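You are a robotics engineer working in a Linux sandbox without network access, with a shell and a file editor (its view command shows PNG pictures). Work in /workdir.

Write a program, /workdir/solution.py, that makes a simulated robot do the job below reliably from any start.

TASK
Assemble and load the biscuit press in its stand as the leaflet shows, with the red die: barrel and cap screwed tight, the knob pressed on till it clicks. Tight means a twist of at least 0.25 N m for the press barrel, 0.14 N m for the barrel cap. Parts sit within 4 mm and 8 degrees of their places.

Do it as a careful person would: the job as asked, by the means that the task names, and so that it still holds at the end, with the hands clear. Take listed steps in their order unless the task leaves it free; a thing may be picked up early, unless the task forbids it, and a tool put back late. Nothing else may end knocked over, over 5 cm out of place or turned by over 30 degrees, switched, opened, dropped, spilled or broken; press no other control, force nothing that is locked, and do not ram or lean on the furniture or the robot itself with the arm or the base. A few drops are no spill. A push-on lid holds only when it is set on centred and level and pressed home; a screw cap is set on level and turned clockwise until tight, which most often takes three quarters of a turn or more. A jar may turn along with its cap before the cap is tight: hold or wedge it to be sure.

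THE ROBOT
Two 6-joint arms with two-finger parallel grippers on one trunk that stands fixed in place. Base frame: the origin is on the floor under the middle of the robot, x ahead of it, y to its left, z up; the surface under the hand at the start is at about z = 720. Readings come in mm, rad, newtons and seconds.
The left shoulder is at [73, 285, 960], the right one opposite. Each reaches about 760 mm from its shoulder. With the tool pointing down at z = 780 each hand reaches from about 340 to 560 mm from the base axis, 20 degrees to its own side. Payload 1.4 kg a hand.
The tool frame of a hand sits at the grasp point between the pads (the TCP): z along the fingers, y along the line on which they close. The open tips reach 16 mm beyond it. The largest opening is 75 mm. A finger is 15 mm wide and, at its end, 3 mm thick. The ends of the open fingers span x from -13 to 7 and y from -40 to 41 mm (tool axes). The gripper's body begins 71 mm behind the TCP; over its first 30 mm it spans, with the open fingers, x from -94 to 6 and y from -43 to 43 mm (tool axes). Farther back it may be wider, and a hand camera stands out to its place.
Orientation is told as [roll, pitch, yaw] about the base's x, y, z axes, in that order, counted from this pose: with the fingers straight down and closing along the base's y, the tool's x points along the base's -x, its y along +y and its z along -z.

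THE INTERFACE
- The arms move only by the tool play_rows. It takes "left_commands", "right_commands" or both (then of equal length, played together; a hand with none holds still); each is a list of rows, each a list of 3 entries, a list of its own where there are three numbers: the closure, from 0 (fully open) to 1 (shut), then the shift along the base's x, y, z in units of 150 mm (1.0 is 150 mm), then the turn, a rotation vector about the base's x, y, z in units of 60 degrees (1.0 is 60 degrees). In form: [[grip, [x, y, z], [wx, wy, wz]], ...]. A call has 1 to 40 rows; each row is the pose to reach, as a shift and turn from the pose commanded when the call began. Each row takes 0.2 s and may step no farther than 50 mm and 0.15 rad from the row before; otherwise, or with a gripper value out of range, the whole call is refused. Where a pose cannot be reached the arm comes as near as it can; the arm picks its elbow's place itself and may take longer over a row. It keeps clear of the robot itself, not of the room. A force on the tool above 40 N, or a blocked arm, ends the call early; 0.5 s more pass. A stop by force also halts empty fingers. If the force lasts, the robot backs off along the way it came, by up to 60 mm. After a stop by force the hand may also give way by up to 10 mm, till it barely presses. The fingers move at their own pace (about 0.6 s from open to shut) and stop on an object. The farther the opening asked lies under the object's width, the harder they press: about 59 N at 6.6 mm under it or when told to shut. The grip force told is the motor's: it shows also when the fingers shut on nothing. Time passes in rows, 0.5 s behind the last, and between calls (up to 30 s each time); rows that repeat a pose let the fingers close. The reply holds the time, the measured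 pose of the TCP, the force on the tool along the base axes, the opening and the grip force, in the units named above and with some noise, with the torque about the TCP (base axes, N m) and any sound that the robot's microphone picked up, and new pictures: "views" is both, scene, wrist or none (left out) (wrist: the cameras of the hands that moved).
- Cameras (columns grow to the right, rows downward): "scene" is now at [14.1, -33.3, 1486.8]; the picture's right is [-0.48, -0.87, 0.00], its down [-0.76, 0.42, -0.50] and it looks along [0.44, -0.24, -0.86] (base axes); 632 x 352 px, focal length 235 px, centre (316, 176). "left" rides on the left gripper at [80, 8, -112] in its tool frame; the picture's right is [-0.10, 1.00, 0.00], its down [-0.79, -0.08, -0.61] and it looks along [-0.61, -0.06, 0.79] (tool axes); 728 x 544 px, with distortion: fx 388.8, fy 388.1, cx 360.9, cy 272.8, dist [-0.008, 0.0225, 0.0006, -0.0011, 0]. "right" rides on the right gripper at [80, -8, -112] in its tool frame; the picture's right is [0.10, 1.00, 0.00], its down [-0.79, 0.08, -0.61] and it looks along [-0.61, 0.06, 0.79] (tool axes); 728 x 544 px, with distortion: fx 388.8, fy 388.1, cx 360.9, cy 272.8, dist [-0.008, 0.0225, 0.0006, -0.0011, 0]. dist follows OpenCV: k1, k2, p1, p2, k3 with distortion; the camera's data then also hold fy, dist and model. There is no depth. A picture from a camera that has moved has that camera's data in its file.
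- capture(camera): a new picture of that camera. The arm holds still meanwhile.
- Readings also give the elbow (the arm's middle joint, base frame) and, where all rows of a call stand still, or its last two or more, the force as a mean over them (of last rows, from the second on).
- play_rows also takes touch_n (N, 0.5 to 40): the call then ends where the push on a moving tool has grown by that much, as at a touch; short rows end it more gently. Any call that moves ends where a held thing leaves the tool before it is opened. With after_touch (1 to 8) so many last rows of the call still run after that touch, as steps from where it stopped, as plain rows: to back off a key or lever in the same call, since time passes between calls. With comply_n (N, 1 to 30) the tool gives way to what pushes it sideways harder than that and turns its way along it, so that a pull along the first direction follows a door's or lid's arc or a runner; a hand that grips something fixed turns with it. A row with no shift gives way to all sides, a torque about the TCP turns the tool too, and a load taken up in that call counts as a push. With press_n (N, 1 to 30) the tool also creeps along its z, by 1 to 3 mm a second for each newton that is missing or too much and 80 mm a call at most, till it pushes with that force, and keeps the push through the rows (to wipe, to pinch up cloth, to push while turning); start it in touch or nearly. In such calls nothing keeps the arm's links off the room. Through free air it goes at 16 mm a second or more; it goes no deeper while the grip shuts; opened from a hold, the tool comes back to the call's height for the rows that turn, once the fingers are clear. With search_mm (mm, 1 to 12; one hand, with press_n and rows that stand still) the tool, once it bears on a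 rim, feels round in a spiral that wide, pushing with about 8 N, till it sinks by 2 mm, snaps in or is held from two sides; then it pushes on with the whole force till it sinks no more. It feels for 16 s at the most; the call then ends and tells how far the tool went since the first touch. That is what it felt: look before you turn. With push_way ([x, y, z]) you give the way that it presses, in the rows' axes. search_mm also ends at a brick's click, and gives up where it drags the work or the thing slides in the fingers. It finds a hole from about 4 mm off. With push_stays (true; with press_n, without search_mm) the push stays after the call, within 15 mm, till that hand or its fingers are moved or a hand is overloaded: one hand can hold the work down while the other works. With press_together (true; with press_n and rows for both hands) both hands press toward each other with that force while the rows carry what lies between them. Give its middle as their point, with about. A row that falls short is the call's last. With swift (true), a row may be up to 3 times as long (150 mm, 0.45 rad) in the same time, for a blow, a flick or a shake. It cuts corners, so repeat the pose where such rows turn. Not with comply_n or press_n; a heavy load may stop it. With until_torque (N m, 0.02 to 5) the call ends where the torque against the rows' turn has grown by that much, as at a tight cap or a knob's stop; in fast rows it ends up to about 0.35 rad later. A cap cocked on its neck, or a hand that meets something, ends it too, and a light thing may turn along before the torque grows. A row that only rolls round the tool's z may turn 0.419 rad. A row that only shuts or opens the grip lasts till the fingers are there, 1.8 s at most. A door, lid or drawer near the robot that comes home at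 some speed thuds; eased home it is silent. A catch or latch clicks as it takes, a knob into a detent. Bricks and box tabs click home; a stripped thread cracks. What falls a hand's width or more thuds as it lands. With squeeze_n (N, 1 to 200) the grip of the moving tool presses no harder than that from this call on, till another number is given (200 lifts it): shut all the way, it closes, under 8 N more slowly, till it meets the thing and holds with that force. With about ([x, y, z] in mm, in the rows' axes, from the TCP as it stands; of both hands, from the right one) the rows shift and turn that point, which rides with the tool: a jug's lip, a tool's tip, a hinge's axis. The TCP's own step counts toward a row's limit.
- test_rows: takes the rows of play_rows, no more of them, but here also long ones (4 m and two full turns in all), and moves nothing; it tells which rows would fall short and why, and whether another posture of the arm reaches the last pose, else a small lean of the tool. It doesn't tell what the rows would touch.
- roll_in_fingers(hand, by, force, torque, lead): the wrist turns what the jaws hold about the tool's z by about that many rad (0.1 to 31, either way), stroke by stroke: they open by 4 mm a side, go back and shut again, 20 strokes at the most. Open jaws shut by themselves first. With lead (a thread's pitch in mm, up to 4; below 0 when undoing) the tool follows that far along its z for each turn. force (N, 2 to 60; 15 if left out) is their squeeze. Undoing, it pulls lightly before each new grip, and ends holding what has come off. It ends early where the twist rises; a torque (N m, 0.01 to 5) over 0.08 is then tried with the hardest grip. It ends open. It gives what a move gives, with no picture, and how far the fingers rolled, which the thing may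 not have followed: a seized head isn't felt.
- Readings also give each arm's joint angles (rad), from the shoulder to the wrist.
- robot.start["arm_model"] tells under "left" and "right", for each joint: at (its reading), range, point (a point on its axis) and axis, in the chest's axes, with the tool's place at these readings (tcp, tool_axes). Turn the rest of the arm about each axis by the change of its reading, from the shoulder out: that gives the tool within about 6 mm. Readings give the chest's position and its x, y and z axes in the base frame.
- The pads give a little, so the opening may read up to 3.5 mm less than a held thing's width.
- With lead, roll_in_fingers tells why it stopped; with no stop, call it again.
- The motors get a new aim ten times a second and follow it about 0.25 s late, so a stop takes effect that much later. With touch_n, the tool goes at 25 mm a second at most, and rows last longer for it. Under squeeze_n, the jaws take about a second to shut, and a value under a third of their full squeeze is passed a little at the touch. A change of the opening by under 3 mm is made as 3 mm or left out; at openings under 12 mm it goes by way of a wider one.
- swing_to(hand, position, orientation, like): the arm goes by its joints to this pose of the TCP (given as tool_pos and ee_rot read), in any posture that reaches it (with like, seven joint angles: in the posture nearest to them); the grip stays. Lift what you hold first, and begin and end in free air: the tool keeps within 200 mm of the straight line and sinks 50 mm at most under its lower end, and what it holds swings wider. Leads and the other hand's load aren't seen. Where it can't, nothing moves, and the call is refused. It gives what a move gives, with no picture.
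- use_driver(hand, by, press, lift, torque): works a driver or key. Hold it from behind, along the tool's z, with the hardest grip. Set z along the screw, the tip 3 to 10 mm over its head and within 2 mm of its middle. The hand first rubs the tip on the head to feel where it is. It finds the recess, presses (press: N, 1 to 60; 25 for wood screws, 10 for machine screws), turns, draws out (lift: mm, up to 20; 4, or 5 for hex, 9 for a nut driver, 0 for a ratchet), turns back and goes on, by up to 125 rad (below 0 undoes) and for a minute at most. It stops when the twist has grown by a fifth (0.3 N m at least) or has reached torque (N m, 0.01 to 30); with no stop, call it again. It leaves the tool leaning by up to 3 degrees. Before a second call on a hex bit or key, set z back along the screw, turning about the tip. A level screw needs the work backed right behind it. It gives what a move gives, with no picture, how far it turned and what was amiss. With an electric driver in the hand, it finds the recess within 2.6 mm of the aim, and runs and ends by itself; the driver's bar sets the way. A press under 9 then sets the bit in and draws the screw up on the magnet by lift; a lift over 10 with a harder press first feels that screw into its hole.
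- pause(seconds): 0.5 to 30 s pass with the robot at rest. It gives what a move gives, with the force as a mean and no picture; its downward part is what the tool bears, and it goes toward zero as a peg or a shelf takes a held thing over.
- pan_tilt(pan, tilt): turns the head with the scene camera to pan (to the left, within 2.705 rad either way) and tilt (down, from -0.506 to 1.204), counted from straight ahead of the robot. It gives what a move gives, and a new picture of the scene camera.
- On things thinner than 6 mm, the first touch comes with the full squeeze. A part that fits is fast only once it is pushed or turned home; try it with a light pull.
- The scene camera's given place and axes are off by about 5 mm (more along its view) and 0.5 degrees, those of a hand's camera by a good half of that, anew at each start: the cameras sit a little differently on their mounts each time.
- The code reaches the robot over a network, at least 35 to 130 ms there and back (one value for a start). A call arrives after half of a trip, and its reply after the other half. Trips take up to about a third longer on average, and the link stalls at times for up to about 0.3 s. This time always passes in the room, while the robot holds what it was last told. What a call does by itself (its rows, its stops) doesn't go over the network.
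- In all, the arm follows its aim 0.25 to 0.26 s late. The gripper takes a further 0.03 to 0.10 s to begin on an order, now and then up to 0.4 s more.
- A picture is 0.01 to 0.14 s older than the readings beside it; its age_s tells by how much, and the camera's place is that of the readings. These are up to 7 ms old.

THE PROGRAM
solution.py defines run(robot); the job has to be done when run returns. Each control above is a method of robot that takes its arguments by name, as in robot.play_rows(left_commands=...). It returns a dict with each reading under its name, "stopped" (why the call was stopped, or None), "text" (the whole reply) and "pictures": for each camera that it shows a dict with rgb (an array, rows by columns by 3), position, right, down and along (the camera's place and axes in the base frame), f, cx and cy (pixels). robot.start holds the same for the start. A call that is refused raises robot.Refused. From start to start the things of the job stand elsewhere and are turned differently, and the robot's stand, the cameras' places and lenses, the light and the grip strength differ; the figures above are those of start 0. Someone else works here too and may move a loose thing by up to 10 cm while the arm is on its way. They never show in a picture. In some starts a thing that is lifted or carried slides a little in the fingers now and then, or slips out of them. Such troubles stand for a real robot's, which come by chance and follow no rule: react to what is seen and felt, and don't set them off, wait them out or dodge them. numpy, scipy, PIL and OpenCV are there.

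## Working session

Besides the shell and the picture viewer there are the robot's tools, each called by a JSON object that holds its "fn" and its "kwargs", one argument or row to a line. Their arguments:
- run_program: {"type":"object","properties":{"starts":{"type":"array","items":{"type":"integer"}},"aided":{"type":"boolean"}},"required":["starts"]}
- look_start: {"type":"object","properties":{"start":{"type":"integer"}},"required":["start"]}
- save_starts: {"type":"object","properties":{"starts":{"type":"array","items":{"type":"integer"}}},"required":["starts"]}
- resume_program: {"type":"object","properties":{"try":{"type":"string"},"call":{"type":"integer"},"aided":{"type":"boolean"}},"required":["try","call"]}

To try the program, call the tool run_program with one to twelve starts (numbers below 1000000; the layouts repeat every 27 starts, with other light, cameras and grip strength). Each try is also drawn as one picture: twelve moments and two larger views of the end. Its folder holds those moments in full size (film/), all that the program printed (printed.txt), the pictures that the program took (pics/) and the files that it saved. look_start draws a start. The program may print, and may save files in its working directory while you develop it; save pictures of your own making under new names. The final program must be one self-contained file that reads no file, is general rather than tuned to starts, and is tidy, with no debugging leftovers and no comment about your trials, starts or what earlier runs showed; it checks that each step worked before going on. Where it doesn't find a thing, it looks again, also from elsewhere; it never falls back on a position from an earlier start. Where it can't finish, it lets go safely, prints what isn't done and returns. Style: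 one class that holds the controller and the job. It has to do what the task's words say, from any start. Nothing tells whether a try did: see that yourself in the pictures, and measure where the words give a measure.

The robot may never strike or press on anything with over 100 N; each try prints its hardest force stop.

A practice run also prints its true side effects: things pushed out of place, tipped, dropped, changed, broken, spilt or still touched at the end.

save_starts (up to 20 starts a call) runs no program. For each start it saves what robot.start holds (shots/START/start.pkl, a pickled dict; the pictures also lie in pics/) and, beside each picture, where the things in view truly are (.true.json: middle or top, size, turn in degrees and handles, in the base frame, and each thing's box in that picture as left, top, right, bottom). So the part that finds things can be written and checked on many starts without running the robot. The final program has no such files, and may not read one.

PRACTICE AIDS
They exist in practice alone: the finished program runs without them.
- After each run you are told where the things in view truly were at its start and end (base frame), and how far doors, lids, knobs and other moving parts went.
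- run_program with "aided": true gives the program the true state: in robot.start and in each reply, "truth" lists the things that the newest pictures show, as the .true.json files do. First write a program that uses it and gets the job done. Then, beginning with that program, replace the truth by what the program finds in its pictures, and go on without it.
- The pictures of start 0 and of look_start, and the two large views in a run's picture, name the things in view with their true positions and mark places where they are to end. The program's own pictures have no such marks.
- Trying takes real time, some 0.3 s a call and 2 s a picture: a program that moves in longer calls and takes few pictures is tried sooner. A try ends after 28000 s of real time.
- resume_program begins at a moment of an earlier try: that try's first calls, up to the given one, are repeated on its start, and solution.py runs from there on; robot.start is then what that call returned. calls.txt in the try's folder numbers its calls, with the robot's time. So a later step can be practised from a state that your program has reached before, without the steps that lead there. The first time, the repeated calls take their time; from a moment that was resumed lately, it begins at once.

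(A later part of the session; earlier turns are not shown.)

```bash
cd /workdir; cat dev/src/5_finding.py dev/src/6_motion.py
```

```text
    # ------------------------------------------------------------ finding things

    def find_board(self):
        """Find the board and the stand with the scene camera, turning the head until both show."""
        spots = grid(np.arange(250, 700, 12), np.arange(-400, 400, 12), [BOARD_TOP])
        groups = [(spin(Z, yaw * DEG), spots) for yaw in range(-170, -10, 4)]
        for pan, tilt in ((0, 1.05), (0.3, 0.95), (-0.3, 0.95), (0, 0.8)):
            picture = self.note(self.robot.pan_tilt(pan=pan, tilt=tilt))["pictures"]["scene"]
            view = make_view(picture)
            view.eye = camera_pose(picture)
            cov = spread((10, 10, 6), (0.6, 0.6, 2.5))
            fits = [fit(view, MODELS["board"], inv(view.eye) @ frame, cov)
                    for frame in shortlist(MODELS["board"], [view], [view.free], groups, 1000.0)]
            best = max(filter(None, fits), key=lambda result: result.support, default=None)
            if best is None or best.support < GOOD_SUPPORT:
                continue
            self.believe("board", level(view.eye @ best.frame, BOARD_TOP), spread((8, 8, 0.01), (0.001, 0.001, 1)))
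            view.eye, view.doubt = inv(best.frame), best.cov
            if self.find("stand", [view]):
                return
        raise RuntimeError("the board with the stand on it was not found")

    def ground(self, spots, name=None):
        """Height of the table, the board or the stand's base under spots of the board's frame."""
        borne = BOARD_HALF + STAND_HALF.min() * (name == "stand")      # the stand may jut far over the edge
        height = np.where((abs(spots[:, :2]) < borne).all(1), 0.0, TABLE_TOP - BOARD_TOP)
        if name != "stand" and "stand" in self.things():
            local = carry(inv(self.frames["stand"]), np.c_[spots[:, :2], np.zeros(len(spots))])
            height[(abs(local[:, :2]) < STAND_HALF).all(1)] = 16
        return height

    def resting_groups(self, name, rest):
        """Candidate poses on the board, beside it and leaning over its edge, as (turn, positions)."""
        shape = MODELS[name]
        spots = grid(np.arange(-430, 420, 5.0), np.arange(-195, 240, 5.0), [0])
        ground = self.ground(spots, name)
        keyed = np.arange(0, 180, 15 if name == "ring" else 8) if shape.planes else [0]
        for yaw in keyed if rest % 180 == 0 else range(0, 360, 12):
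            turn = spin(Z, yaw * DEG) @ spin(Y, rest * DEG) @ pose(-shape.centre)
            yield turn, spots + np.outer(ground - carry(turn, shape.skin)[:, 2].min(), Z)
            for outward in (X, -X, Y, -Y) if name != "stand" else ():
                beyond = spots @ outward - abs(outward[:2]) @ BOARD_HALF
                tipped = spin(np.cross(Z, outward), (10 if rest % 180 else 20) * DEG) @ turn
                height = TABLE_TOP - BOARD_TOP - carry(tipped, shape.skin)[:, 2].min()
                yield tipped, spots[(beyond > -4) & (beyond < 28)] + height * Z

    def resting_doubt(self, name, frame, shift, yaw):
        """Covariance of a thing at rest: free to slide and turn, and to tip unless it lies flat."""
        shape = MODELS[name]
        skin, centre = carry(frame, shape.skin), carry(frame, shape.centre[None])
        gaps = skin[:, 2].min() - self.ground((skin + centre) / 2, name)
        flat = abs(gaps).max() < 1.5 and abs(lean(frame) / DEG - shape.rests).min() < 3.6
        rise, tip = (3, 7) if not flat and name != "stand" else (0.2, 0.15) if abs(frame[2, 2]) > 0.9 else (0.5, 1)
        local = adjoint(inv(frame) @ pose(centre[0]))
        return local @ spread((shift, shift, rise), (tip, tip, yaw)) @ local.T

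    def verify(self, name, frame, views):
        """Refine a candidate pose over the views, nearest first; gives its support and the pose."""
        others = [(MODELS[other], inv(self.world("board")) @ self.world(other))
                  for other in self.things() if other not in (name, "board") and self.parents[other] not in SIDE]
        views = [view for view in views if in_view(view, carry(inv(view.eye) @ frame, MODELS[name].centre[None])[0], 0)]
        cov, support, evidence = self.resting_doubt(name, frame, 4, 6), 0.0, 25.0
        for view in sorted(views, key=lambda view: norm(view.eye[:3, 3] - frame[:3, 3]))[:5]:
            back, local = inv(view.eye), adjoint(inv(frame))
            doubt = cov + 2 * local @ view.doubt @ local.T + spread(0.5, 0.5)
            result = fit(view, MODELS[name], back @ frame, doubt, [(shape, back @ at) for shape, at in others])
            if result:
                weight = result.count * ramp(result.share, 0.15, 0.45) * (300 / norm(result.frame[:3, 3])) ** 2
                support += weight * result.support * ramp(result.surprise, 60, 15)
                evidence += weight
            if result and result.support > GOOD_SUPPORT:
                gain = solve(doubt, cov).T
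                frame = frame @ nudge(gain @ twist(inv(back @ frame) @ result.frame))
                cov = cov - gain @ (doubt - result.cov) @ gain.T
        centre = carry(frame, MODELS[name].centre[None])
        clash = any(distance(shape, carry(inv(at), centre))[0] < (0 if shape is MODELS["stand"] else 12)
                    for shape, at in others)
        return (0.0 if clash else support / evidence), frame

    def likeliest(self, name, candidates):
        """The best of (support, pose) pairs; a pose counts less off the board, upset, or where it proved wrong."""
        weighed = [(0.0, None)]
        for support, frame in candidates:
            centre = carry(frame, MODELS[name].centre[None])[0]
            beyond = ramp((abs(centre[:2]) - BOARD_HALF).max(), 0, 25)
            upset = abs(lean(frame) / DEG - MODELS[name].rests[0]) > 35
            weighed.append((support * (1 - 0.12 * beyond - 0.12 * upset - 0.15 * self.doubted(name, frame)), frame))
        return max(weighed, key=lambda pair: pair[0])

    def doubted(self, name, frame):
        """Whether a thing has been believed at about this place of the board in vain."""
        return any(norm((frame - other)[:3, 3]) < 30 for other in self.phantoms[name])

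    def disbelieve(self, name):
        self.phantoms[name].append(self.frames[name])
        self.lost.add(name)

    def find(self, name, views, needed=FOUND_SUPPORT):
        """Search these views for a loose thing, and take it into the filter if it is there."""
        shape, masks = MODELS[name], [view.free.copy() for view in views]
        for (view, free), other in product(zip(views, masks), self.things()):
            if other not in (name, "board", "stand") and self.parents[other] not in SIDE:
                frame = inv(self.world("board") @ view.eye) @ self.world(other)
                cover(view, free, carry(frame, MODELS[other].skin))
        best, found = 0.0, None
        for rest in shape.rests:
            guesses = shortlist(shape, views, masks, self.resting_groups(name, rest))
            support, frame = self.likeliest(name, [self.verify(name, guess, views) for guess in guesses])
            if support > 0.6 * max(best, needed):
                rival = self.likeliest(name, self.rivals(name, frame, views))
                best, found = max((best, found), (support, frame), rival, key=lambda pair: pair[0])
            if best > SURE_SUPPORT + 0.1:
                break
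        if best > needed:
            self.believe(name, found, self.resting_doubt(name, found, 5, 5), "board")
        return best > needed

    def rivals(self, name, frame, views):
        """The lookalikes of a pose, as verify gives them."""
        return [self.verify(name, guess, views) for guess in frame @ MODELS[name].lookalikes]

    def mistaken(self, view, name):
        """Whether a lookalike of a loose thing's pose fits a picture better; it is then believed instead."""
        sight = (inv(self.frames[name]) @ view.eye)[:3, 3] - MODELS[name].centre
        if self.parents[name] != "board" or name == "barrel" and abs(sight[2]) > 0.9 * norm(sight):
            return False
        own = self.verify(name, self.frames[name], [view])[0]
        support, frame = max(self.rivals(name, self.frames[name], [view]), key=lambda pair: pair[0], default=(0, None))
        if support > own + 0.05:
            self.believe(name, frame, self.resting_doubt(name, frame, 3, 3), "board")
        return support > own + 0.05

    def look(self, hand, fingers=False):
        reply = self.send(hand, self.command[hand][None], views="wrist")
        return self.study(hand, reply["pictures"][hand], fingers)

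    def look_at(self, hand, target, reach=330, roll=0.0, fingers=False):
        """Look at a point from about this far off, with the hand rolled about this much; None if it can't."""
        swings, tilts, rolls, reaches = grid(np.array([-30, 0, 30]) * DEG, np.arange(0, 61, 10) * DEG,
                                             roll + np.array([-40, 0, 40]) * DEG, reach * np.r_[0.8, 1, 1.3, 1.7]).T
        heading = np.arctan2(*(target - shoulder(hand))[1::-1])
        tools = (pose(target) @ spin(Z, heading + swings) @ spin(Y, -tilts) @ spin(Z, rolls) @ FINGERS_DOWN
                 @ pose(-self.frames[hand, "camera"][:3, 3] - np.outer(reaches, SIGHT_LINE)))
        cost = (self.strain(hand, tools, self.opening[hand], 35) + abs(swings) + abs(tilts - 10 * DEG)
                + abs(rolls - roll) + 2 * abs(np.log(reaches / reach)))
        if not np.isfinite(cost.min()):
            return None
        try:
            self.travel(hand, tools[cost.argmin()])
        except InterruptedError as stop:
            if "out of reach" not in str(stop):
                raise
            return None
        return self.look(hand, fingers)

    def sweep(self, hand, roll=0.0, across=-50.0):
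        """Views of the half of the board on this hand's side."""
        self.park(other_hand(hand))
        spots = carry(self.world("board"), grid(-SIDE[hand] * np.r_[50, 190, 330], [across], [0]))
        return [view for spot in spots if (view := self.look_at(hand, spot, 360, roll))]

    def survey(self):
        """Calibrate both hands on the stand and find all the parts."""
        for hand in SIDE:
            self.park(hand)
        self.find_board()
        views = []
        for hand in SIDE:
            self.park(other_hand(hand))
            for roll in (0.6, -0.6):
                views.append(self.look_at(hand, self.world("stand")[:3, 3], 300, roll, fingers=True))
            views += self.sweep(hand)
        for name in MODELS:
            if name not in self.frames:
                self.find(name, list(filter(None, views)))
        return True

    def locate(self, name):
        """Find a thing anew: round its last place first, then all over the board; False if it is nowhere."""
        print(f"Looking for the {name} again.")
        last = self.world(name if name in self.frames else "board")[:3, 3] * (1, 1, 0) + BOARD_TOP * Z
        self.lost.add(name)
        for hand in SIDE:
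            self.lift(hand, BOARD_TOP + 120 - self.world(hand)[2, 3])
        hand = min(SIDE, key=lambda hand: norm(self.world(hand)[:3, 3] - last))
        self.park(other_hand(hand))
        if name in JOB and norm((last - self.world("stand")[:3, 3])[:2]) < 60 and self.due(name):
            inside = self.parents.get(name) == "stand"
            if self.check_seat(hand, name, self.height(name) if inside else JOB[name].rest):
                return True
        views = [self.look_at(hand, last, 330, roll) for roll in (0.6, -0.6)]
        for needed, sweep in ((SURE_SUPPORT, None), (FOUND_SUPPORT + 0.05, (0, -50)),
                              (FOUND_SUPPORT, (0.6, 60)), (FOUND_SUPPORT - 0.07, (-0.6, -110))):
            if sweep:
                views += [view for hand in SIDE for view in self.sweep(hand, *sweep)]
            self.lost |= {other for other in self.things() if self.misses[other] > 1 and other != "stand"}
            if self.find(name, list(filter(None, views)), needed):
                return True
        self.frames.pop(name, None)
        self.parents.pop(name, None)
        self.lost.discard(name)
        return False

    def refresh(self, *needed):
        """Find the needed things if they are lost; with free hands, also any other that has left its place."""
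        for name in (*needed, *MODELS):
            gone = name in self.lost or name in self.frames and self.misses[name] > 1
            if name in needed and name not in self.things() or gone and not any(map(self.held, SIDE)):
                if not self.locate(name) and name in needed:
                    raise RuntimeError(f"the {name} was not found")

    # ------------------------------------------------------------ moving

    def clearance(self, hand, joints, width, beside, ignore=()):
        """For each posture: the least gap between the hand, its load and its forearm, and anything else.

        beside gives the posture and the opening of the other hand.
        """
        _, frames, tools = self.true_arm(hand, joints)
        _, far_frames, far_tool = self.true_arm(other_hand(hand), beside[0])
        balls, load = hand_balls(width), self.held(hand)
        if load and load not in ignore:
            skin = carry(self.frames[load], MODELS[load].skin)
            balls = np.vstack([balls, np.c_[skin, np.zeros(len(skin))]])
        points = np.concatenate([carry(tools, balls[:, :3]), forearm(frames)], 1)
        radii = np.r_[balls[:, 3], np.full(points.shape[1] - len(balls), 40)]
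        gaps = eased((points[..., 2] - radii).min(1) - TABLE_TOP, FLOOR_BONUS)
        apart = norm(points[:, radii > 10, None] - forearm(far_frames), axis=-1).min(2) - radii[radii > 10]
        gaps = np.minimum(gaps, apart.min(1) - 60)
        solids = [(MODELS[name], self.world(name), FLOOR_BONUS if name == "board" else self.slack)
                  for name in self.things() if name not in ignore and self.parents[name] not in SIDE]
        solids.append((hand_model(round(beside[1])), far_tool, 0))
        if "board" in self.frames:
            room = self.home.board if self.home else self.world("board")
            solids.append((SURROUNDINGS, room, FLOOR_BONUS + self.slack))
        for shape, frame, bonus in solids:
            near = norm(tools[:, :3, 3] - frame[:3, 3], axis=1) < shape.size + 330
            local = carry(inv(frame), points[near])
            gaps[near] = np.minimum(gaps[near], eased((distance(shape, local) - radii).min(1), bonus))
        near = points[..., 0].min(1) < 250
        read = carry(forward(hand, joints[near]), balls[:, :3])
        limb = norm(read[:, :, None] - upper_arm(joint_frames(hand, joints[near]))[:, None], axis=-1).min(2) - 32
        own = np.min([distance(TRUNK, read), distance(ARM_FOOT, read - shoulder(hand)), limb], 0)
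        gaps[near] = np.minimum(gaps[near], (own - balls[:, 3]).min(1))
        return gaps

    def strain(self, hand, tools, width, wanted, ignore=(), beside=None):
        """Cost of tool poses: it grows near joint limits and obstacles, and is infinite beyond them.

        Poses near those that have been tried cost more. A loaded hand has less choice and may go closer.
        """
        beside = beside or (backward(other_hand(hand), parking(other_hand(hand))), 75)
        flat = tools.reshape(-1, 4, 4)
        cost = np.full(len(flat), np.inf)
        near = np.flatnonzero(joint_room(backward(hand, flat)) > -0.15)
        if len(near):
            joints, strict = self.aim(hand, flat[near]), 0.3 if self.held(hand) else 1.0
            room, gaps = joint_room(joints), self.clearance(hand, joints, width, beside, ignore)
            soft = ramp(room, 0.25, 0.03) + 2 * ramp(gaps, wanted, wanted / 4) + 14 * stretch(joints)
            soft += 3 * (room < 0.03) + 3 * (gaps < wanted / 4)
            soft += sum(1.5 * ramp(pose_gap(flat[near], tool), 45, 10) for tool in self.tried)
            cost[near] = np.where((room > strict * 0.03) & (gaps > strict * wanted / 4), soft, np.inf)
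        return cost.reshape(tools.shape[:-2])

    def rows(self, hand, tools):
        """Commanded poses in the form that the robot takes."""
        start, closure = self.command[hand], float(np.clip(1 - self.opening[hand] / 75, 0, 1))
        shifts, turns = (tools - start)[:, :3, 3] / 150, twist(tools @ inv(start))[:, 3:] / (60 * DEG)
        return {hand + "_commands": [[closure, shift, turn] for shift, turn in zip(shifts.tolist(), turns.tolist())]}

    def send(self, hand, tools, **options):
        """Play commanded poses. Falling short, or a stop that is no twist, raises InterruptedError."""
        tools = in_steps(self.command[hand], tools)
        for first in range(0, len(tools), 40):
            chunk = tools[first:first + 40]
            reply = self.note(self.robot.play_rows(**self.rows(hand, chunk), **options))
            self.command[hand] = chunk[-1]
            trouble = reply["stopped"] or next((key for key in reply if "out of reach" in key), None)
            if trouble:
                self.command[hand] = self.reading(hand)
                self.adrift.add(hand)
                if "until_torque" not in options or "torque" not in trouble:
                    self.tried.append(self.world(hand))
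                    self.setbacks += 1
                    raise InterruptedError(trouble)
                break
        return reply

    def follow(self, hand, route, pace=1.0):
        """Move through postures, easing in and out."""
        dense = between(route, 30)
        steps = twist(inv(forward(hand, dense[:-1])) @ forward(hand, dense[1:]))
        lengths = np.maximum(norm(steps[:, :3], axis=1) / 42, norm(steps[:, 3:], axis=1) / 0.135) / pace
        clock = np.r_[0, np.cumsum(lengths)]
        phase = np.linspace(0, 1, int(1.5 * clock[-1]) + 3)[1:]
        times = clock[-1] * phase**2 * (3 - 2 * phase)
        self.send(hand, forward(hand, np.stack([np.interp(times, clock, column) for column in dense.T], -1)))

    def raised(self, hand, joints, lift):
        """A posture that holds the tool higher, leaning it outward as far as the reach requires."""
        tool = forward(hand, joints)
        sideways = np.cross(spin(Z, joints[0])[:3, 0], Z)
        tools = pose(tool[:3, 3] + lift * Z) @ spin(sideways, np.arange(0, 41, 5) * DEG) @ pose(-tool[:3, 3]) @ tool
        options = backward(hand, tools)
        fine = joint_room(options) > min(0.02, joint_room(joints) - 0.001)
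        return options[fine.argmax()] if fine.any() else joints

    def lift(self, hand, height):
        """Raise the tool straight up."""
        if height > 0:
            start = backward(hand, self.command[hand])
            self.follow(hand, np.array([start, self.raised(hand, start, height)]), 0.4)

    def travel(self, hand, goal):
        """Go to a tool pose by the lowest route that stays clear of everything."""
        self.frames[hand, "jitter"] = pose()
        start, end = backward(hand, self.command[hand]), self.aim(hand, goal)
        rise = forward(hand, end)[2, 3] - self.command[hand][2, 3]
        width = max(self.reply[hand + "_gripper_width"], self.opening[hand])
        beside = self.joints[other_hand(hand)], self.reply[other_hand(hand) + "_gripper_width"]
        routes = []
        for lift, even in product((0, 15, 35, 60, 100, 150, 210), (0, 1)):
            route = np.array([start, self.raised(hand, start, lift + even * max(rise, 0)),
                              self.raised(hand, end, lift + even * max(-rise, 0)), end])
            path = between(route, 6, 30, 6)
            gaps, spots = self.clearance(hand, path, width, beside), forward(hand, path)[:, :3, 3]
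            allowed = [gaps[i] - 2 + 0.15 * norm(spots - spots[i], axis=1) for i in (0, -1)]
            routes.append(((np.minimum(np.minimum(*allowed), 25) - gaps).max(), route))
            if routes[-1][0] <= 0:
                break
        self.follow(hand, min(routes, key=lambda pair: pair[0])[1], 0.7 if self.held(hand) else 1.0)
        if hand in self.adrift:
            self.pin(hand)

    def pin(self, hand):
        """In free air, give the hand's pose outright, so that the commanded pose is known exactly."""
        tool = self.command[hand]
        angles = Rotation.from_matrix((tool @ FINGERS_DOWN)[:3, :3]).as_euler("xyz")
        try:
            self.note(self.robot.swing_to(hand=hand, position=tool[:3, 3].tolist(), orientation=angles.tolist(),
                                          like=self.reply[hand + "_joint angles"]))
            self.adrift.discard(hand)
        except self.robot.Refused:
            pass

    def steer(self, hand, tools, **options):
        """Move the real tool from the first of these poses through the rest, leading each joint by its friction."""
        joints = self.aim(hand, tools)
        lead = JOINT_FRICTION * np.clip(np.diff(joints, axis=0) / (0.12 * DEG), -1, 1)
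        return self.send(hand, forward(hand, joints[1:] + lead + self.droop[hand]), **options)

    def glide(self, hand, goal, step=8.0, **options):
        """Move the tool straight to a pose."""
        start = self.world(hand)
        move = twist(inv(start) @ goal)
        count = int(max(norm(move[:3]) / step, norm(move[3:]) / 0.08)) + 1
        self.steer(hand, start @ nudge(np.outer(np.arange(count + 1) / count, move)), **options)

    def settle(self, hand, goal, point, tolerance, tries=4):
        """Bring a point of the tool to rest where the goal pose has it, shaking off the joints' friction."""
        joints = self.aim(hand, goal)
        for _ in range(tries):
            self.send(hand, forward(hand, joints + self.droop[hand] + np.outer(SHAKE_FADE, SHAKE)))
            self.play[hand] *= 0.5
            self.droop[hand] = np.clip(self.droop[hand] + 0.6 * (joints - self.joints[hand]), -1.3 * DEG, 1.3 * DEG)
            miss = (carry(self.world(hand), point[None]) - carry(goal, point[None]))[0]
            if norm(miss * (1, 1, 0.4)) < tolerance:
                return

    def bear(self, hand, goal=None, force=0.0, torque=0.0):
        """Press down (N) and twist clockwise (N m) at the pads, at a pose or wherever they are.

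        The soft joints do so when their aim lies beyond them. False if the robot would not take that aim.
        """
        joints = self.joints[hand] if goal is None else self.aim(hand, goal)
        torques = jacobian(hand, joints, carry(forward(hand, joints), PAD[None])[0]) @ np.r_[-force * Z, -torque * Z]
        give = JOINT_GIVE if goal is None else JOINT_GIVE + JOINT_FLEX
        route = [backward(hand, self.command[hand]), joints + self.droop[hand] + torques * give]
        tools = forward(hand, between(route, 4)[[1, 2, 3, 4, 4, 4]])
        feasible = force < 5 or "short" not in self.robot.test_rows(**self.rows(hand, tools))["text"]
        if feasible:
            self.send(hand, tools)
        return feasible

    def plough(self, hand, tool, way, length):
        """Drive the fingertips this far from a pose against a resistance; gives how far they got.

        Each joint is led by the sum of its lags, which keeps the soft arm on its line.
        """
        lead, done = np.zeros(6), 0.0
        for _ in range(80):
            joints = self.aim(hand, slide(way, done + 8) @ tool)
            self.send(hand, forward(hand, joints + lead)[None])
            lead += 0.6 * (joints - self.joints[hand])
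            gone = carry(self.world(hand), TIP[None])[0] - carry(tool, TIP[None])[0]
            done = gone @ way
            if done > length or gone[2] > 5:
                break
        return done

    def grip(self, hand, opening, **options):
        self.opening[hand] = opening
        self.send(hand, self.command[hand][None], **options)

    def park(self, hand):
        if hand != self.bracing and norm((self.world(hand) - parking(hand))[:3, 3]) > 40:
            self.travel(hand, parking(hand))
```

```bash
cd /workdir; cat dev/src/4_filter.py dev/src/7_planning.py; cat dev/x_tamp.py; cat dev/build.py
```

```text
# ---------------------------------------------------------------- the robot and its job

LINK_DOUBT = [spread(2, 0.35 + 1.1 * axis) for axis in JOINT_AXES]
GOOD_SUPPORT = 0.35       # share of a model's edges that a picture must show to confirm a pose
FOUND_SUPPORT = 0.40      # the same for a thing that is searched for
SURE_SUPPORT = 0.55       # the same where one or two pictures have to do
SIGHT_LINE = np.array([-0.36, 0, 0.93])     # from a hand's camera past its fingertips
FLOOR_BONUS = 10.0        # well-known flat surfaces may be approached this much closer
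PAD = np.array([-1.0, 0, 11])               # the spot of the finger pads that meets a part's axis
TIP = np.array([-1.0, 0, 16])
TIP_CORNERS = np.array([(5.5, 16.0), (-8.2, 15.0)]) - PAD[::2]
TOP_TILTS = np.arange(-60, 76, 7.5) * DEG
SIDE_TILTS = np.array([-135, -112, -90, -75, -60, -45, 45, 60, 75, 90, 112, 135, 180]) * DEG
GRASP_TURNS = np.arange(0, 360, 15) * DEG
BACK_OFF = 60.0
HOVER = 30.0
STROKE_STEP = 5 * DEG
RELAY_COST = 3.0          # for putting a part down on its way and taking it anew
AWKWARD = 14.0            # a plan that costs more is hardly feasible
LEEWAY = np.r_[4, 0, 5, np.array([15, 4, 15]) * DEG]        # how far off a makeshift grasp may be
ATTEMPTS = 30
PITCH = 3.0
ROLL = 48.0               # how far the lying barrel may roll by itself
RAISED = 86.5             # height of the plunger in the barrel while the knob is pressed on
BRACE_PAD = np.array([-1.0, 0, 13])         # the spot of the pads that meets its rod meanwhile
BRACE_REACH = 740.0                         # from the shoulder
BRACE_TILTS = np.array([85, 81]) * DEG
RUN_UP = 8.0                                # before the fingertips meet what they push
LONGEST_PUSH = 140.0
JUMP = 30.0                                 # how far a pushed thing may lurch once the soft arm has freed it
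PECKS = np.vstack([np.zeros((3, 3)), rings((1.0, 0), count=6)[[0, 3, 1, 4, 2, 5]], rings((2.0, 0), count=6)])
DIE_PLAY = 2.5                              # how far off centre the die can be in the mouth of the ring
DIE_TOP = 13.0                              # over the foot of the ring
RUBS = (1.5, 2.5, 3.5)                      # radii of the circles in which a part feels for an opening
SHAKE = np.array([0.4, 0.7, -0.6, 0.6, 0.6, 0.6]) * DEG
SHAKE_FADE = np.array([1, -0.85, 0.7, -0.6, 0.5, -0.4, 0.3, -0.2, 0])

# The leaflet's steps. Heights are those of the part's foot over the foot of its base: where it
# could meet a rim (entries), where it is let go (release), where it then lies (rest) and where it
# ends (seat). On the part, the fingertips reach down to tip, and from the side they take it at one
# of its middles. Gripped with its squeeze (N), it is as wide as its width.
JOB = {
    "ring": Record(base="stand", entries=[28], release=15, rest=16, seat=16,
                   tip=13.5, middles=[12], squeeze=60, width=57),
    "die": Record(base="ring", entries=[24.3], release=20.5, rest=5, seat=5,
                  tip=3.5, middles=[4.5], squeeze=20, width=46.5),
    "barrel": Record(base="ring", entries=[24.3], release=18, rest=20.5, seat=12.5,
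                     tip=48, middles=[60, 30, 88], squeeze=60, width=52),
    "dough": Record(base="barrel", entries=[100], release=46, rest=0, seat=0,
                    tip=60, middles=[35], squeeze=3, width=36),
    "plunger": Record(base="barrel", entries=[100], release=70, rest=70, seat=70,
                      tip=46, middles=[40], squeeze=40, width=9),
    "cap": Record(base="barrel", entries=[120, 100], release=93, rest=95.5, seat=88,
                  tip=4, middles=[9.5], squeeze=40, width=57),
    "knob": Record(base="plunger", entries=[66.3], release=55, rest=54, seat=54,
                   tip=13, middles=[20], squeeze=60, width=34.5),
}
TIGHT = {"barrel": 0.25, "cap": 0.14}       # N m
TWIST_MARGIN = 0.22                         # N m, for the joints' friction in the readings
DROPPED = ("die", "dough")                  # the same either way up, and let go above their places


def grasps(name):
    """Tool poses in a part's frame. Rows: from above at each tilt, then from the side and below;
    columns: turns about the part's axis."""
    part = JOB[name]
    drops = (np.c_[np.sin(TOP_TILTS), np.cos(TOP_TILTS)] @ TIP_CORNERS.T).max(1)
    tilts, heights = np.vstack([np.c_[TOP_TILTS, part.tip + drops], grid(SIDE_TILTS, part.middles)]).T
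    tilted = slide(Z, heights) @ spin(Y, -tilts) @ FINGERS_DOWN @ pose(-PAD)
    return spin(Z, GRASP_TURNS) @ tilted[:, None]


def cheapest(hand, frame, holds, costs, spots):
    """The plan that takes a part at this pose with the cheapest of these grasps."""
    grasp = holds.reshape(-1, 4, 4)[costs.argmin()].copy()
    return Record(hand=hand, frame=frame, grasp=grasp, cost=costs.min(), spots=spots)


def parking(hand):
    return pose((275, 370 * SIDE[hand], 1005), Z * 0.3 * SIDE[hand]) @ FINGERS_DOWN


def open_width(name):
    return min(75, JOB[name].width + 25)


def precarious(name, frame):
    """Whether a short roll would take a part off the board from this pose in the board's frame."""
    ends = carry(frame, MODELS[name].centre[None]) + np.outer((-ROLL, ROLL), np.cross(frame[:3, 2], Z))
    return (abs(ends[:, :2]) > BOARD_HALF).any()


def grip_doubt(frame, shift, turn):
    """Covariance of a part at this pose in the tool: it can slide and turn between the pads."""
    local = adjoint(inv(frame) @ pose(PAD))
    own = spread(0.01, (0.01, 0.01, 0.5 * turn))
    return local @ spread((shift, 0.4, shift), (0.6, turn, 0.6)) @ local.T + own


class BiscuitPress:
    """Sees, plans and moves, and with that does the job."""

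    def __init__(self, robot):
        self.robot = robot
        self.reply = robot.start
        self.joints = {hand: backward(hand, self.reading(hand)) for hand in SIDE}
        self.play = dict.fromkeys(SIDE, 0.0)
        self.droop = {hand: np.zeros(6) for hand in SIDE}
        self.command = {hand: self.reading(hand) for hand in SIDE}
        self.opening = {hand: robot.start[hand + "_gripper_width"] for hand in SIDE}
        self.adrift = set()         # hands whose commanded pose is known only roughly
        self.lost = set()           # things that are not where they were last seen
        self.slack = 0.0            # how much closer than usual the hands may come to other things
        self.clicked = False        # whether the knob has been heard to click
        self.twists = {}            # the twists that the screwed parts have stood
        self.bracing = None         # the hand that lies on the cap
        self.sounds = []
        self.tried = []             # tool poses at which parts have been gone for or a hand was stopped
        self.setbacks = 0           # stops since a part was last taken
        self.origin = None          # where that part lay
        self.blocked = []           # places at which a part could not be put down
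        self.home = None            # where the stand and the board were before they were pushed
        self.phantoms = {name: [] for name in MODELS}       # poses at which things did not prove to be
        self.misses = dict.fromkeys(MODELS, 0)      # pictures in a row that lacked a loose thing
        links = [*range(6), "tool", "jitter", "camera"]
        names = [*product(SIDE, links), "scene", *MODELS]
        self.slots = {name: slice(6 * i, 6 * i + 6) for i, name in enumerate(names)}
        self.cov = np.zeros((6 * len(names), 6 * len(names)))
        self.frames, self.parents = {}, {}
        for hand in SIDE:
            for j in range(6):
                self.believe((hand, j), pose(), LINK_DOUBT[j])
            self.believe((hand, "tool"), pose(), spread(0.7, 0.2))
            self.believe((hand, "jitter"), pose(), spread(0.2, 0.04))
            mount = inv(self.reading(hand)) @ camera_pose(robot.start["pictures"][hand])
            self.believe((hand, "camera"), mount, spread((2, 2, 4), 0.2), hand)

    # ------------------------------------------------------------ the filter

    def believe(self, name, frame, cov, parent=None):
        """Start a frame afresh at this pose in its parent."""
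        slot = self.slots[name]
        self.frames[name], self.parents[name] = frame, parent
        self.lost.discard(name)
        self.misses[name] = 0
        self.cov[slot, :] = self.cov[:, slot] = 0
        self.cov[slot, slot] = cov

    def loosen(self, name, cov):
        self.cov[self.slots[name], self.slots[name]] += cov

    def attach(self, name, parent, cov):
        """Let a thing ride with another parent from where it is now."""
        self.believe(name, inv(self.world(parent)) @ self.world(name), cov, parent)

    def things(self):
        """The things whose places are known."""
        known = self.frames.keys() - self.lost
        return [name for name in MODELS if name in known and self.parents[name] in (None, *SIDE, *known)]

    def held(self, hand):
        return next((name for name in self.things() if self.parents[name] == hand), None)

    def true_arm(self, hand, joints):
        """Bent joint angles, joint frames and tool pose of the real arm at these readings."""
        bent = joints + sag(hand, joints)
        bent[..., 0] += self.play[hand]
        frames = joint_frames(hand, bent, [self.frames[hand, j] for j in range(6)])
        return bent, frames, frames[-1] @ TOOL @ self.frames[hand, "tool"] @ self.frames[hand, "jitter"]

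    def aim(self, hand, tool):
        """The joint readings at which the real tool has this pose."""
        joints = backward(hand, tool)
        for _ in range(3):
            joints = backward(hand, tool @ inv(self.true_arm(hand, joints)[2]) @ forward(hand, joints))
        return joints

    def chain(self, name):
        """The world pose of a frame or hand, and the filter's frames it hangs on with theirs."""
        if name in SIDE:
            bent, frames, tool = self.true_arm(name, self.joints[name])
            links = [((name, j), frames[j] @ spin(JOINT_AXES[j], -bent[j] - JOINT_ZEROS[j])) for j in range(6)]
            return tool, links + [((name, "tool"), tool), ((name, "jitter"), tool)]
        base, links = self.chain(self.parents[name]) if self.parents[name] else (pose(), [])
        frame = base @ self.frames[name]
        return frame, links + [(name, frame)]

    def world(self, name):
        return self.chain(name)[0]

    def relative(self, camera, name):
        """A thing's pose in a camera's frame, and how it changes with the filter's state."""
        (eye, eye_links), (frame, links) = self.chain(camera), self.chain(name)
        slope = np.zeros((6, len(self.cov)))
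        for sign, group in ((1, links), (-1, eye_links)):
            for link, link_frame in group:
                slope[:, self.slots[link]] += sign * adjoint(inv(frame) @ link_frame)
        return inv(eye) @ frame, slope

    def measure(self, view, name, shape=None):
        """Fit a thing in the newest picture; a convincing fit corrects all that it depends on."""
        shape = shape or MODELS[name]
        if name == "dough" and self.parents[name] in SIDE:
            shape = squeezed(shape, self.frames[name][1, :3], self.reply[self.parents[name] + "_gripper_width"] + 0.5)
        guess, slope = self.relative(view.camera, name)
        cov = slope @ self.cov @ slope.T + spread(0.12, 0.12 / shape.size / DEG)
        result = fit(view, shape, guess, cov, self.occluders(view.camera, name))
        if result is None:
            return None
        result.good = result.support > GOOD_SUPPORT and result.surprise < 40
        if result.good:
            gain = self.cov @ solve(cov, slope).T
            for _ in range(2):
                step = gain @ twist(inv(self.relative(view.camera, name)[0]) @ result.frame)
                for link, frame in self.frames.items():
                    self.frames[link] = frame @ nudge(step[self.slots[link]])
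            self.cov -= gain @ (cov - result.cov) @ gain.T
            self.cov = (self.cov + self.cov.T) / 2
        view.seen[name] = result
        return result

    def occluders(self, camera, name):
        """The other things and the other hand, with their poses in the frame of a hand's camera."""
        solids = [(MODELS[other], self.world(other)) for other in self.things() if other not in (name, "board")]
        other, back = other_hand(camera[0]), inv(self.world(camera))
        solids.append((hand_model(round(self.reply[other + "_gripper_width"])), self.world(other)))
        return [(shape, back @ frame) for shape, frame in solids if name not in SIDE]

    def study(self, hand, picture, fingers=False):
        """Take a hand camera's picture into the filter."""
        view = make_view(picture)
        view.camera = (hand, "camera")
        width = self.reply[hand + "_gripper_width"]
        swing = adjoint(inv(self.world(hand)) @ pose(shoulder(hand)))[:, 5] * 0.6 * SHOULDER_PLAY
        jitter = spread(0.4, 0.15) if self.held(hand) else spread(0.2, 0.04)
        jitter += spread(10, 1.2) * stretch(self.joints[hand]) ** 4
        self.believe((hand, "jitter"), pose(), jitter + np.outer(swing, swing))
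        if fingers:
            self.measure(view, hand, finger_model(width))
        mount = self.frames[hand, "camera"]
        for piece in finger_hulls(width):
            cover(view, view.free, carry(inv(mount), piece))
        view.ahead, view.flow = mount[0] - (0, 0, 0, 10), None
        for name in sorted(self.things(), key=lambda name: (name != "stand", name != "board")):
            if self.parents[name] not in SIDE or self.parents[name] == hand:
                result = self.measure(view, name)
                if result and self.parents[name] == "board" and (result.good or result.support < 0.2):
                    self.misses[name] = 0 if result.good else self.misses[name] + 1
        board, slope = self.relative(view.camera, "board")
        view.eye, view.doubt = inv(board), slope @ self.cov @ slope.T
        return view

    def reading(self, hand):
        turn = Rotation.from_euler("xyz", self.reply[hand + "_ee_rot"]).as_rotvec()
        return pose(self.reply[hand + "_tool_pos"], turn) @ FINGERS_DOWN

    def note(self, reply):
        """Take in the robot's reply."""
        self.reply = reply
        if reply.get("heard"):
            self.sounds.append(reply["heard"])
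        for hand in SIDE:
            joints = backward(hand, self.reading(hand))
            slack = self.play[hand] - 0.42 * (joints[0] - self.joints[hand][0])
            self.play[hand] = np.clip(slack, -SHOULDER_PLAY, SHOULDER_PLAY)
            self.joints[hand] = joints
        return reply

    # ------------------------------------------------------------ planning

    def seat(self, name, height):
        """An upright pose on the axis of a part's base, once that is in the stand, at this height over its foot."""
        frame, base = self.world("stand"), JOB[name].base
        foot = self.world(base) if self.due(name) else self.seat(base, JOB[base].seat)
        frame[:3, 3] = carry(foot, height * Z[None])[0]
        return frame

    def collar(self):
        """An upright pose where the plunger's rod leaves the cap."""
        return self.seat("knob", self.height("cap") + 2 * MODELS["cap"].centre[2] - self.height("plunger"))

    def due(self, name):
        """Whether the base of a part is in the stand."""
        return "stand" in (JOB[name].base, self.parents.get(JOB[name].base))

    def pick_costs(self, hand, name, frame, holds, ignore=()):
        """Cost of each of these grasps of a part at this pose, and of its approach."""
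        tools, opening = frame @ holds, open_width(name)
        steep = lean(tools @ FINGERS_DOWN) < 80 * DEG
        cost = np.full(steep.shape, np.inf)
        cost[steep] = self.strain(hand, tools[steep], opening, 16, ignore)
        fine = np.isfinite(cost)
        cost[fine] += 0.5 * self.strain(hand, tools[fine] @ slide(Z, -BACK_OFF), opening, 16, ignore)
        overhang = norm((carry(tools, PAD[None]) - carry(frame, MODELS[name].centre[None]))[..., 0, :2], axis=-1)
        return cost + 1.5 * lean(tools @ FINGERS_DOWN) + 3 * abs(tools[..., 2, 1]) + overhang / JOB[name].squeeze

    def seat_costs(self, hand, name, holds, brace=None):
        """Cost of fitting a part with these tool poses in its frame, while the other hand is parked or braces."""
        part, cost, beside, width = JOB[name], 0.0, None, open_width(name)
        if brace:
            cost, width = brace.cost, part.width + 2 if name == "knob" else width
            beside = self.aim(other_hand(hand), self.collar() @ brace.hold), min(brace.opening, JOB["plunger"].width)
        for height in (part.release + 8, part.entries[0] + HOVER):
            cost = cost + self.strain(hand, self.seat(name, height) @ holds, width, 16, [name], beside) / 2
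        # A camera that sees an opening edge-on cannot tell where along its view it lies.
        eyes = (holds @ self.frames[hand, "camera"])[..., :3, 3]
        cost = cost + 4 * ramp(eyes[..., 2] / norm(eyes, axis=-1), 0.45, 0)
        heading = np.arctan2(*(self.seat(name, 0)[:3, 3] - shoulder(hand))[1::-1])
        return cost + 0.3 * ((self.seat(name, 0) @ holds)[..., :3, 0] @ spin(Z, heading)[:3, 0] + 1)

    def top_costs(self, hand, name, brace):
        """Cost of each grasp from above of a part that is in the press."""
        return self.seat_costs(hand, name, grasps(name)[:len(TOP_TILTS)], brace) + 1.5 * abs(TOP_TILTS - 0.15)[:, None]

    def finish_costs(self, hand, name):
        """For each grasp: the least cost of fitting the part when it is held so."""
        cost = np.full(grasps(name).shape[:2], np.inf)
        cost[:len(TOP_TILTS)] = np.min([self.top_costs(hand, name, brace) for brace in self.braces(hand, name)], 0)
        if name == "ring":
            return np.minimum(cost, np.roll(cost, len(GRASP_TURNS) // 2, 1))
        return np.broadcast_to(cost.min(1, keepdims=True), cost.shape)

    def free_spots(self, name):
        """Places of the board, in its frame, where a part can be put down between the others."""
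        spots = grid(np.arange(-300, 301, 30.0), np.arange(-90, 91, 30.0), [10])
        points = carry(self.world("board"), spots)
        gaps = np.min([distance(MODELS[other], carry(inv(self.world(other)), points))
                       for other in self.things() if other not in (name, "board")]
                      + [norm(points - place, axis=1) - 50 for place in self.blocked], 0)
        order = np.argsort(norm(points[:, :2] - (370, 0.5 * self.world("stand")[1, 3]), axis=1) - 2 * gaps.clip(0, 80))
        spots, chosen = spots[order][gaps[order] > MODELS[name].size * 0.6 + 22] * (1, 1, 0), []
        while len(spots) and len(chosen) < 14:
            chosen.append(spots[0])
            spots = spots[norm(spots - spots[0], axis=1) > 50]
        return chosen

    def rest_poses(self, name):
        """World poses at which a part can be put down: upright, then on its side if it is not upright now."""
        shape, spots = MODELS[name], self.free_spots(name)
        yaws = (0, 60, 120) if name == "ring" else (0,)
        poses = [pose(spot, Z * yaw * DEG) for spot, yaw in product(spots, yaws)]
        for spot, yaw in product(spots[:5], range(0, 360, 45)) if self.world(name)[2, 2] < 0.5 else ():
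            turn = spin(Z, yaw * DEG) @ spin(Y, -shape.side * DEG) @ pose(-shape.centre)
            poses.append(pose(spot - carry(turn, shape.skin)[:, 2].min() * Z) @ turn)
        return [self.world("board") @ frame for frame in poses if not precarious(name, frame)]

    def routes(self, name, finish):
        """Ways to go on with a part in hand, as (places to put it down, costs per hand and grasp)."""
        ways = [([], finish)]
        if self.due(name):
            yield ways[0]
        for spot in self.rest_poses(name):
            there = {hand: self.pick_costs(hand, name, spot, grasps(name), [name]) for hand in SIDE}
            upright = spot[2, 2] > 0.9
            sequels = ways[:1] if upright else ways
            onward = min((there[hand] + costs[hand]).min() for hand in SIDE for _, costs in sequels)
            if upright and name != "ring":
                there = {hand: cost.min(1, keepdims=True) for hand, cost in there.items()}
            way = [spot], {hand: cost + onward + RELAY_COST * (1 if upright else 1.6) for hand, cost in there.items()}
            ways += [way] * int(upright)
            yield way

    def usual_plans(self, name, frames):
        """Plans with the usual grasps of a part at one of these poses, until no better one can follow."""
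        finish = {hand: self.finish_costs(hand, name) for hand in SIDE}
        picks = [(hand, frame, self.pick_costs(hand, name, frame, grasps(name))) for hand in SIDE for frame in frames]
        floor = min(cost.min() for *_, cost in picks) + min(cost.min() for cost in finish.values()) + RELAY_COST
        for spots, onward in self.routes(name, finish):
            plans = [cheapest(hand, frame, grasps(name), cost + onward[hand], spots) for hand, frame, cost in picks]
            yield from plans
            if min(plan.cost for plan in plans) <= floor:
                return

    def makeshift_plans(self, name, frames):
        """Plans that fetch a part nearer with a grasp that is a little off the usual ones."""
        usual, spots = grasps(name).reshape(-1, 4, 4), self.rest_poses(name)
        for hand, frame, _ in product(SIDE, frames, range(30)):
            offsets = CHANCE.uniform(-1, 1, (5000, 6))
            holds = CHANCE.choice(usual, len(offsets)) @ pose(PAD) @ nudge(offsets * LEEWAY) @ pose(-PAD)
            cost = self.pick_costs(hand, name, frame, holds) + (offsets**2).sum(1) + 2 * RELAY_COST
            yield cheapest(hand, frame, holds, cost, spots)

    def plan(self, name):
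        """Choose the hand and the grasp, and where to put the part down if no grasp serves at once."""
        frames = [self.world(name)] + [self.world(name) @ pose(2 * MODELS[name].centre, np.pi * X)] * (name in DROPPED)
        if name != "ring":
            frames = [frame @ spin(Z, np.arctan2(frame[2, 1], frame[2, 0])) for frame in frames]
        for self.slack in (0.0, 4.0):
            best = min(self.usual_plans(name, frames), key=lambda plan: plan.cost, default=Record(cost=np.inf))
            if np.isfinite(best.cost):
                break
        if best.cost > AWKWARD:
            best = min(best, *self.makeshift_plans(name, frames), key=lambda plan: plan.cost)
        return best

    def plan_stroke(self, name):
        """The hand, and its poses in the frame of a screwed part, for the best clockwise stroke."""
        holds = spin(Z, -STROKE_STEP * np.arange(72)) @ grasps(name)[:len(TOP_TILTS), :1]
        options = []
        for hand in SIDE:
            cost = sum(self.strain(hand, self.seat(name, height) @ holds, open_width(name), 16, [name]) / 2
                       for height in (JOB[name].seat, JOB[name].rest + 10))
            gain = 4.5 - cost - 2.5 * abs(TOP_TILTS - 0.15)[:, None]
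            totals = np.cumsum([np.roll(gain, -i, 1) for i in range(40)], 0)
            count, row, first = np.unravel_index(totals.argmax(), totals.shape)
            options.append((totals.max(), hand, np.roll(holds[row], -first, 0)[:count + 1]))
        _, hand, stroke = max(options, key=lambda option: option[0])
        if len(stroke) < 4:
            raise RuntimeError(f"there is no room to turn the {name}")
        return hand, stroke

    def plan_shift(self, name):
        """The hand and the grasp that slide the plunger by this part, and the other hand's brace."""
        options = [(self.top_costs(hand, name, brace), hand, brace)
                   for hand in SIDE for brace in self.braces(hand, name)]
        cost, hand, brace = min(options, key=lambda option: option[0].min())
        if not np.isfinite(cost.min()):
            raise RuntimeError("the plunger is out of reach")
        return hand, grasps(name)[np.unravel_index(cost.argmin(), cost.shape)], brace

    def plan_tamp(self):
        """The hand and its pose, with the fingertips at the origin, that best reach into the ring; or None."""
        tilts = np.arange(-10, 46, 5)[:, None] * DEG
        holds = spin(Z, GRASP_TURNS) @ spin(Y, -tilts) @ FINGERS_DOWN @ pose(-TIP)
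        costs = {hand: sum(self.strain(hand, self.seat("die", height) @ holds, 0, 16, ["ring", "die"]) / 2
                           for height in (DIE_TOP, DIE_TOP + BACK_OFF)) + 2 * abs(tilts - 15 * DEG) for hand in SIDE}
        best = min((cheapest(hand, None, holds, cost, []) for hand, cost in costs.items()), key=lambda plan: plan.cost)
        return best if np.isfinite(best.cost) else None

    def plan_push(self, wanted):
        """The hand, the way and the pose just before the stand's base that push it about in the wanted direction."""
        headings, tilts, rolls = grid(GRASP_TURNS, np.array([10, 15, 20, 30]) * DEG, GRASP_TURNS).T
        leaning = spin(Z, headings) @ spin(Y, -tilts) @ spin(Z, rolls) @ FINGERS_DOWN @ pose(-TIP)
        stand, options = self.world("stand"), []
        for axis, hand in product(stand[:3, :2].T, SIDE):
            way = axis * np.sign(axis @ wanted) + wanted
            way /= norm(way)
            edge = 1 / (abs(way @ stand[:3, :2]) / STAND_HALF).max()
            tools = pose(stand[:3, 3] + 8 * Z - (edge + RUN_UP) * way) @ leaning[leaning[:, :3, 2] @ way > 0.1]
            stages = (slide(Z, BACK_OFF), []), (pose(), ["stand"]), (slide(way, LONGEST_PUSH), ["stand", *JOB])
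            cost = sum(self.strain(hand, shift @ tools, 0, 16, ignore) for shift, ignore in stages)
            cost += 3 * abs(tools[:, 2, 0]) - 2 * tools[:, :3, 2] @ way - 20 * way @ wanted
            options.append((cost.min(), hand, way, tools[cost.argmin()]))
        cost, *plan = min(options, key=lambda option: option[0])
        if not np.isfinite(cost):
            raise RuntimeError("the stand cannot be moved")
        return plan

    def braces(self, hand, name):
        """The other hand's best ways to lie on the cap from the side, for the steps that need it.

        Its shut fingertips hold the press down while the plunger is raised; for the knob it pinches the rod.
        """
        if name not in ("plunger", "knob") or self.parents.get("cap") != "stand" or self.clicked:
            return [None]
        short, opening, force = (0, open_width("plunger"), 1.5) if name == "knob" else (22, 0, 6.0)
        tilted, other = spin(Y, -BRACE_TILTS) @ FINGERS_DOWN @ pose(-BRACE_PAD), other_hand(hand)
        drops = -carry(tilted, np.insert(TIP_CORNERS + PAD[::2], 1, 0, 1))[..., 2].min(1)
        holds = (spin(Z, GRASP_TURNS) @ (pose(np.outer(drops, Z) - short * X) @ tilted)[:, None]).reshape(-1, 4, 4)
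        tools = self.collar() @ holds
        cost = sum(self.strain(other, tools @ slide(Z, -back), opening, 16, JOB) for back in (0, BACK_OFF))
        cost += 0.4 * abs(backward(other, tools)[:, 4]) + 8 * (lean(holds) - np.pi / 2)
        # A hand that presses hard is aimed well below the knob and back toward its own shoulder.
        outward = (self.collar()[:3, 3] - shoulder(hand))[:2]
        cost += 3 * ramp(tools[:, :2, 2] @ outward / norm(outward), 0.2, 0.8)
        return [Record(cost=cost[i], hold=holds[i], opening=opening, force=force) for i in np.argsort(cost)[:8]]


def tips(b, hand): return (carry(b.world(hand), TIP[None])[0] - b.seat('die', 0)[:3, 3]).round(1)
def body(b):
    b.adrift |= set(SIDE); b.lift('left', 30)
    for hand in SIDE: b.park(hand)
    b.find_board()
    views = [b.look_at('left', b.world('stand')[:3, 3], 300, roll, fingers=True) for roll in (0.6, -0.6)] + b.sweep('left')
    for n in ('barrel', 'knob', 'dough'): b.find(n, list(filter(None, views)))
    b.look_at('left', b.world('stand')[:3, 3], 260, 0.3)
    log('ring', b.check_seat('left', 'ring', 16)); b.believe('ring', pose((0, 0, 16)), spread(0.5, 0.5), 'stand')
    p = b.plan_tamp(); hand = p.hand; log(brief(p), brief(p.grasp))
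    b.opening[hand] = 0
    b.travel(hand, b.seat('die', DIE_TOP + 40) @ p.grasp); b.look(hand); log(tru(b.reply, 'stand', 'ring', 'die'))
    at = lambda way, r, z: slide(way, r) @ b.seat('die', z) @ p.grasp
    for ang in (170, 110, 230, 50, 290, 350, 350):
        way = spin(Z, ang * DEG)[:3, 0]
        b.glide(hand, at(way, 16, 41), 10); b.settle(hand, at(way, 16, 41), TIP, 1.5, 2); t0 = tips(b, hand)
        b.glide(hand, at(way, 16, 14), 3); log('stroke', ang, t0, tips(b, hand), b.reply[hand + '_wrist_force'], tru(b.reply, 'stand', 'ring', 'die'))
        if tips(b, hand)[2] > 18: b.bear(hand, at(way, 16, 14), 4); log('stroke bear', tips(b, hand), b.reply[hand + '_wrist_force'], tru(b.reply, 'die'))
        b.glide(hand, at(way, 16, 41), 10); log('   up', tru(b.reply, 'die'))
    b.lift(hand, BACK_OFF); b.grip(hand, 75)
    log('seat', b.check_seat(hand, 'die', 5), b.in_place('die'), tru(b.reply, 'stand', 'ring', 'die'))
_run = run
def run(robot):
    for h in SIDE: robot.start['pictures'][h] = robot.capture(camera=h)['pictures'][h]
    _run(robot)
import glob,sys,os,pickle,base64,zlib
src=''.join(open(f).read() for f in sorted(glob.glob('/workdir/dev/src/[0-9]*.py')))
open('/workdir/dev/main.py','w').write(src)
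args=[a for a in sys.argv[1:] if ':' not in a];res=[a for a in sys.argv[1:] if ':' in a]
if args:
    if args[0]!='final': src+='\n\n'+open('/workdir/dev/harness.py').read()+'\n'+''.join(open('/workdir/dev/'+a+'.py').read() for a in args if a!='dev')
    if res:  # RUN:START:CALL -> state at an 'advance' snapshot
        run,start,call=map(int,res[0].split(':'));d=glob.glob('/workdir/runs/%03d_start%d*'%(run,start))[0]
        calls,snaps=pickle.load(open(d+'/log.pkl','rb'));k,n,a,st=[x for x in snaps if x[0] in('advance','mark') and x[1]==call][-1]
        src+='\nRESUME=%r\n'%base64.b64encode(zlib.compress(pickle.dumps((calls[0][2],n,a,st))));print('resume',d,n,a)
    open('/workdir/solution.py','w').write(src)
```

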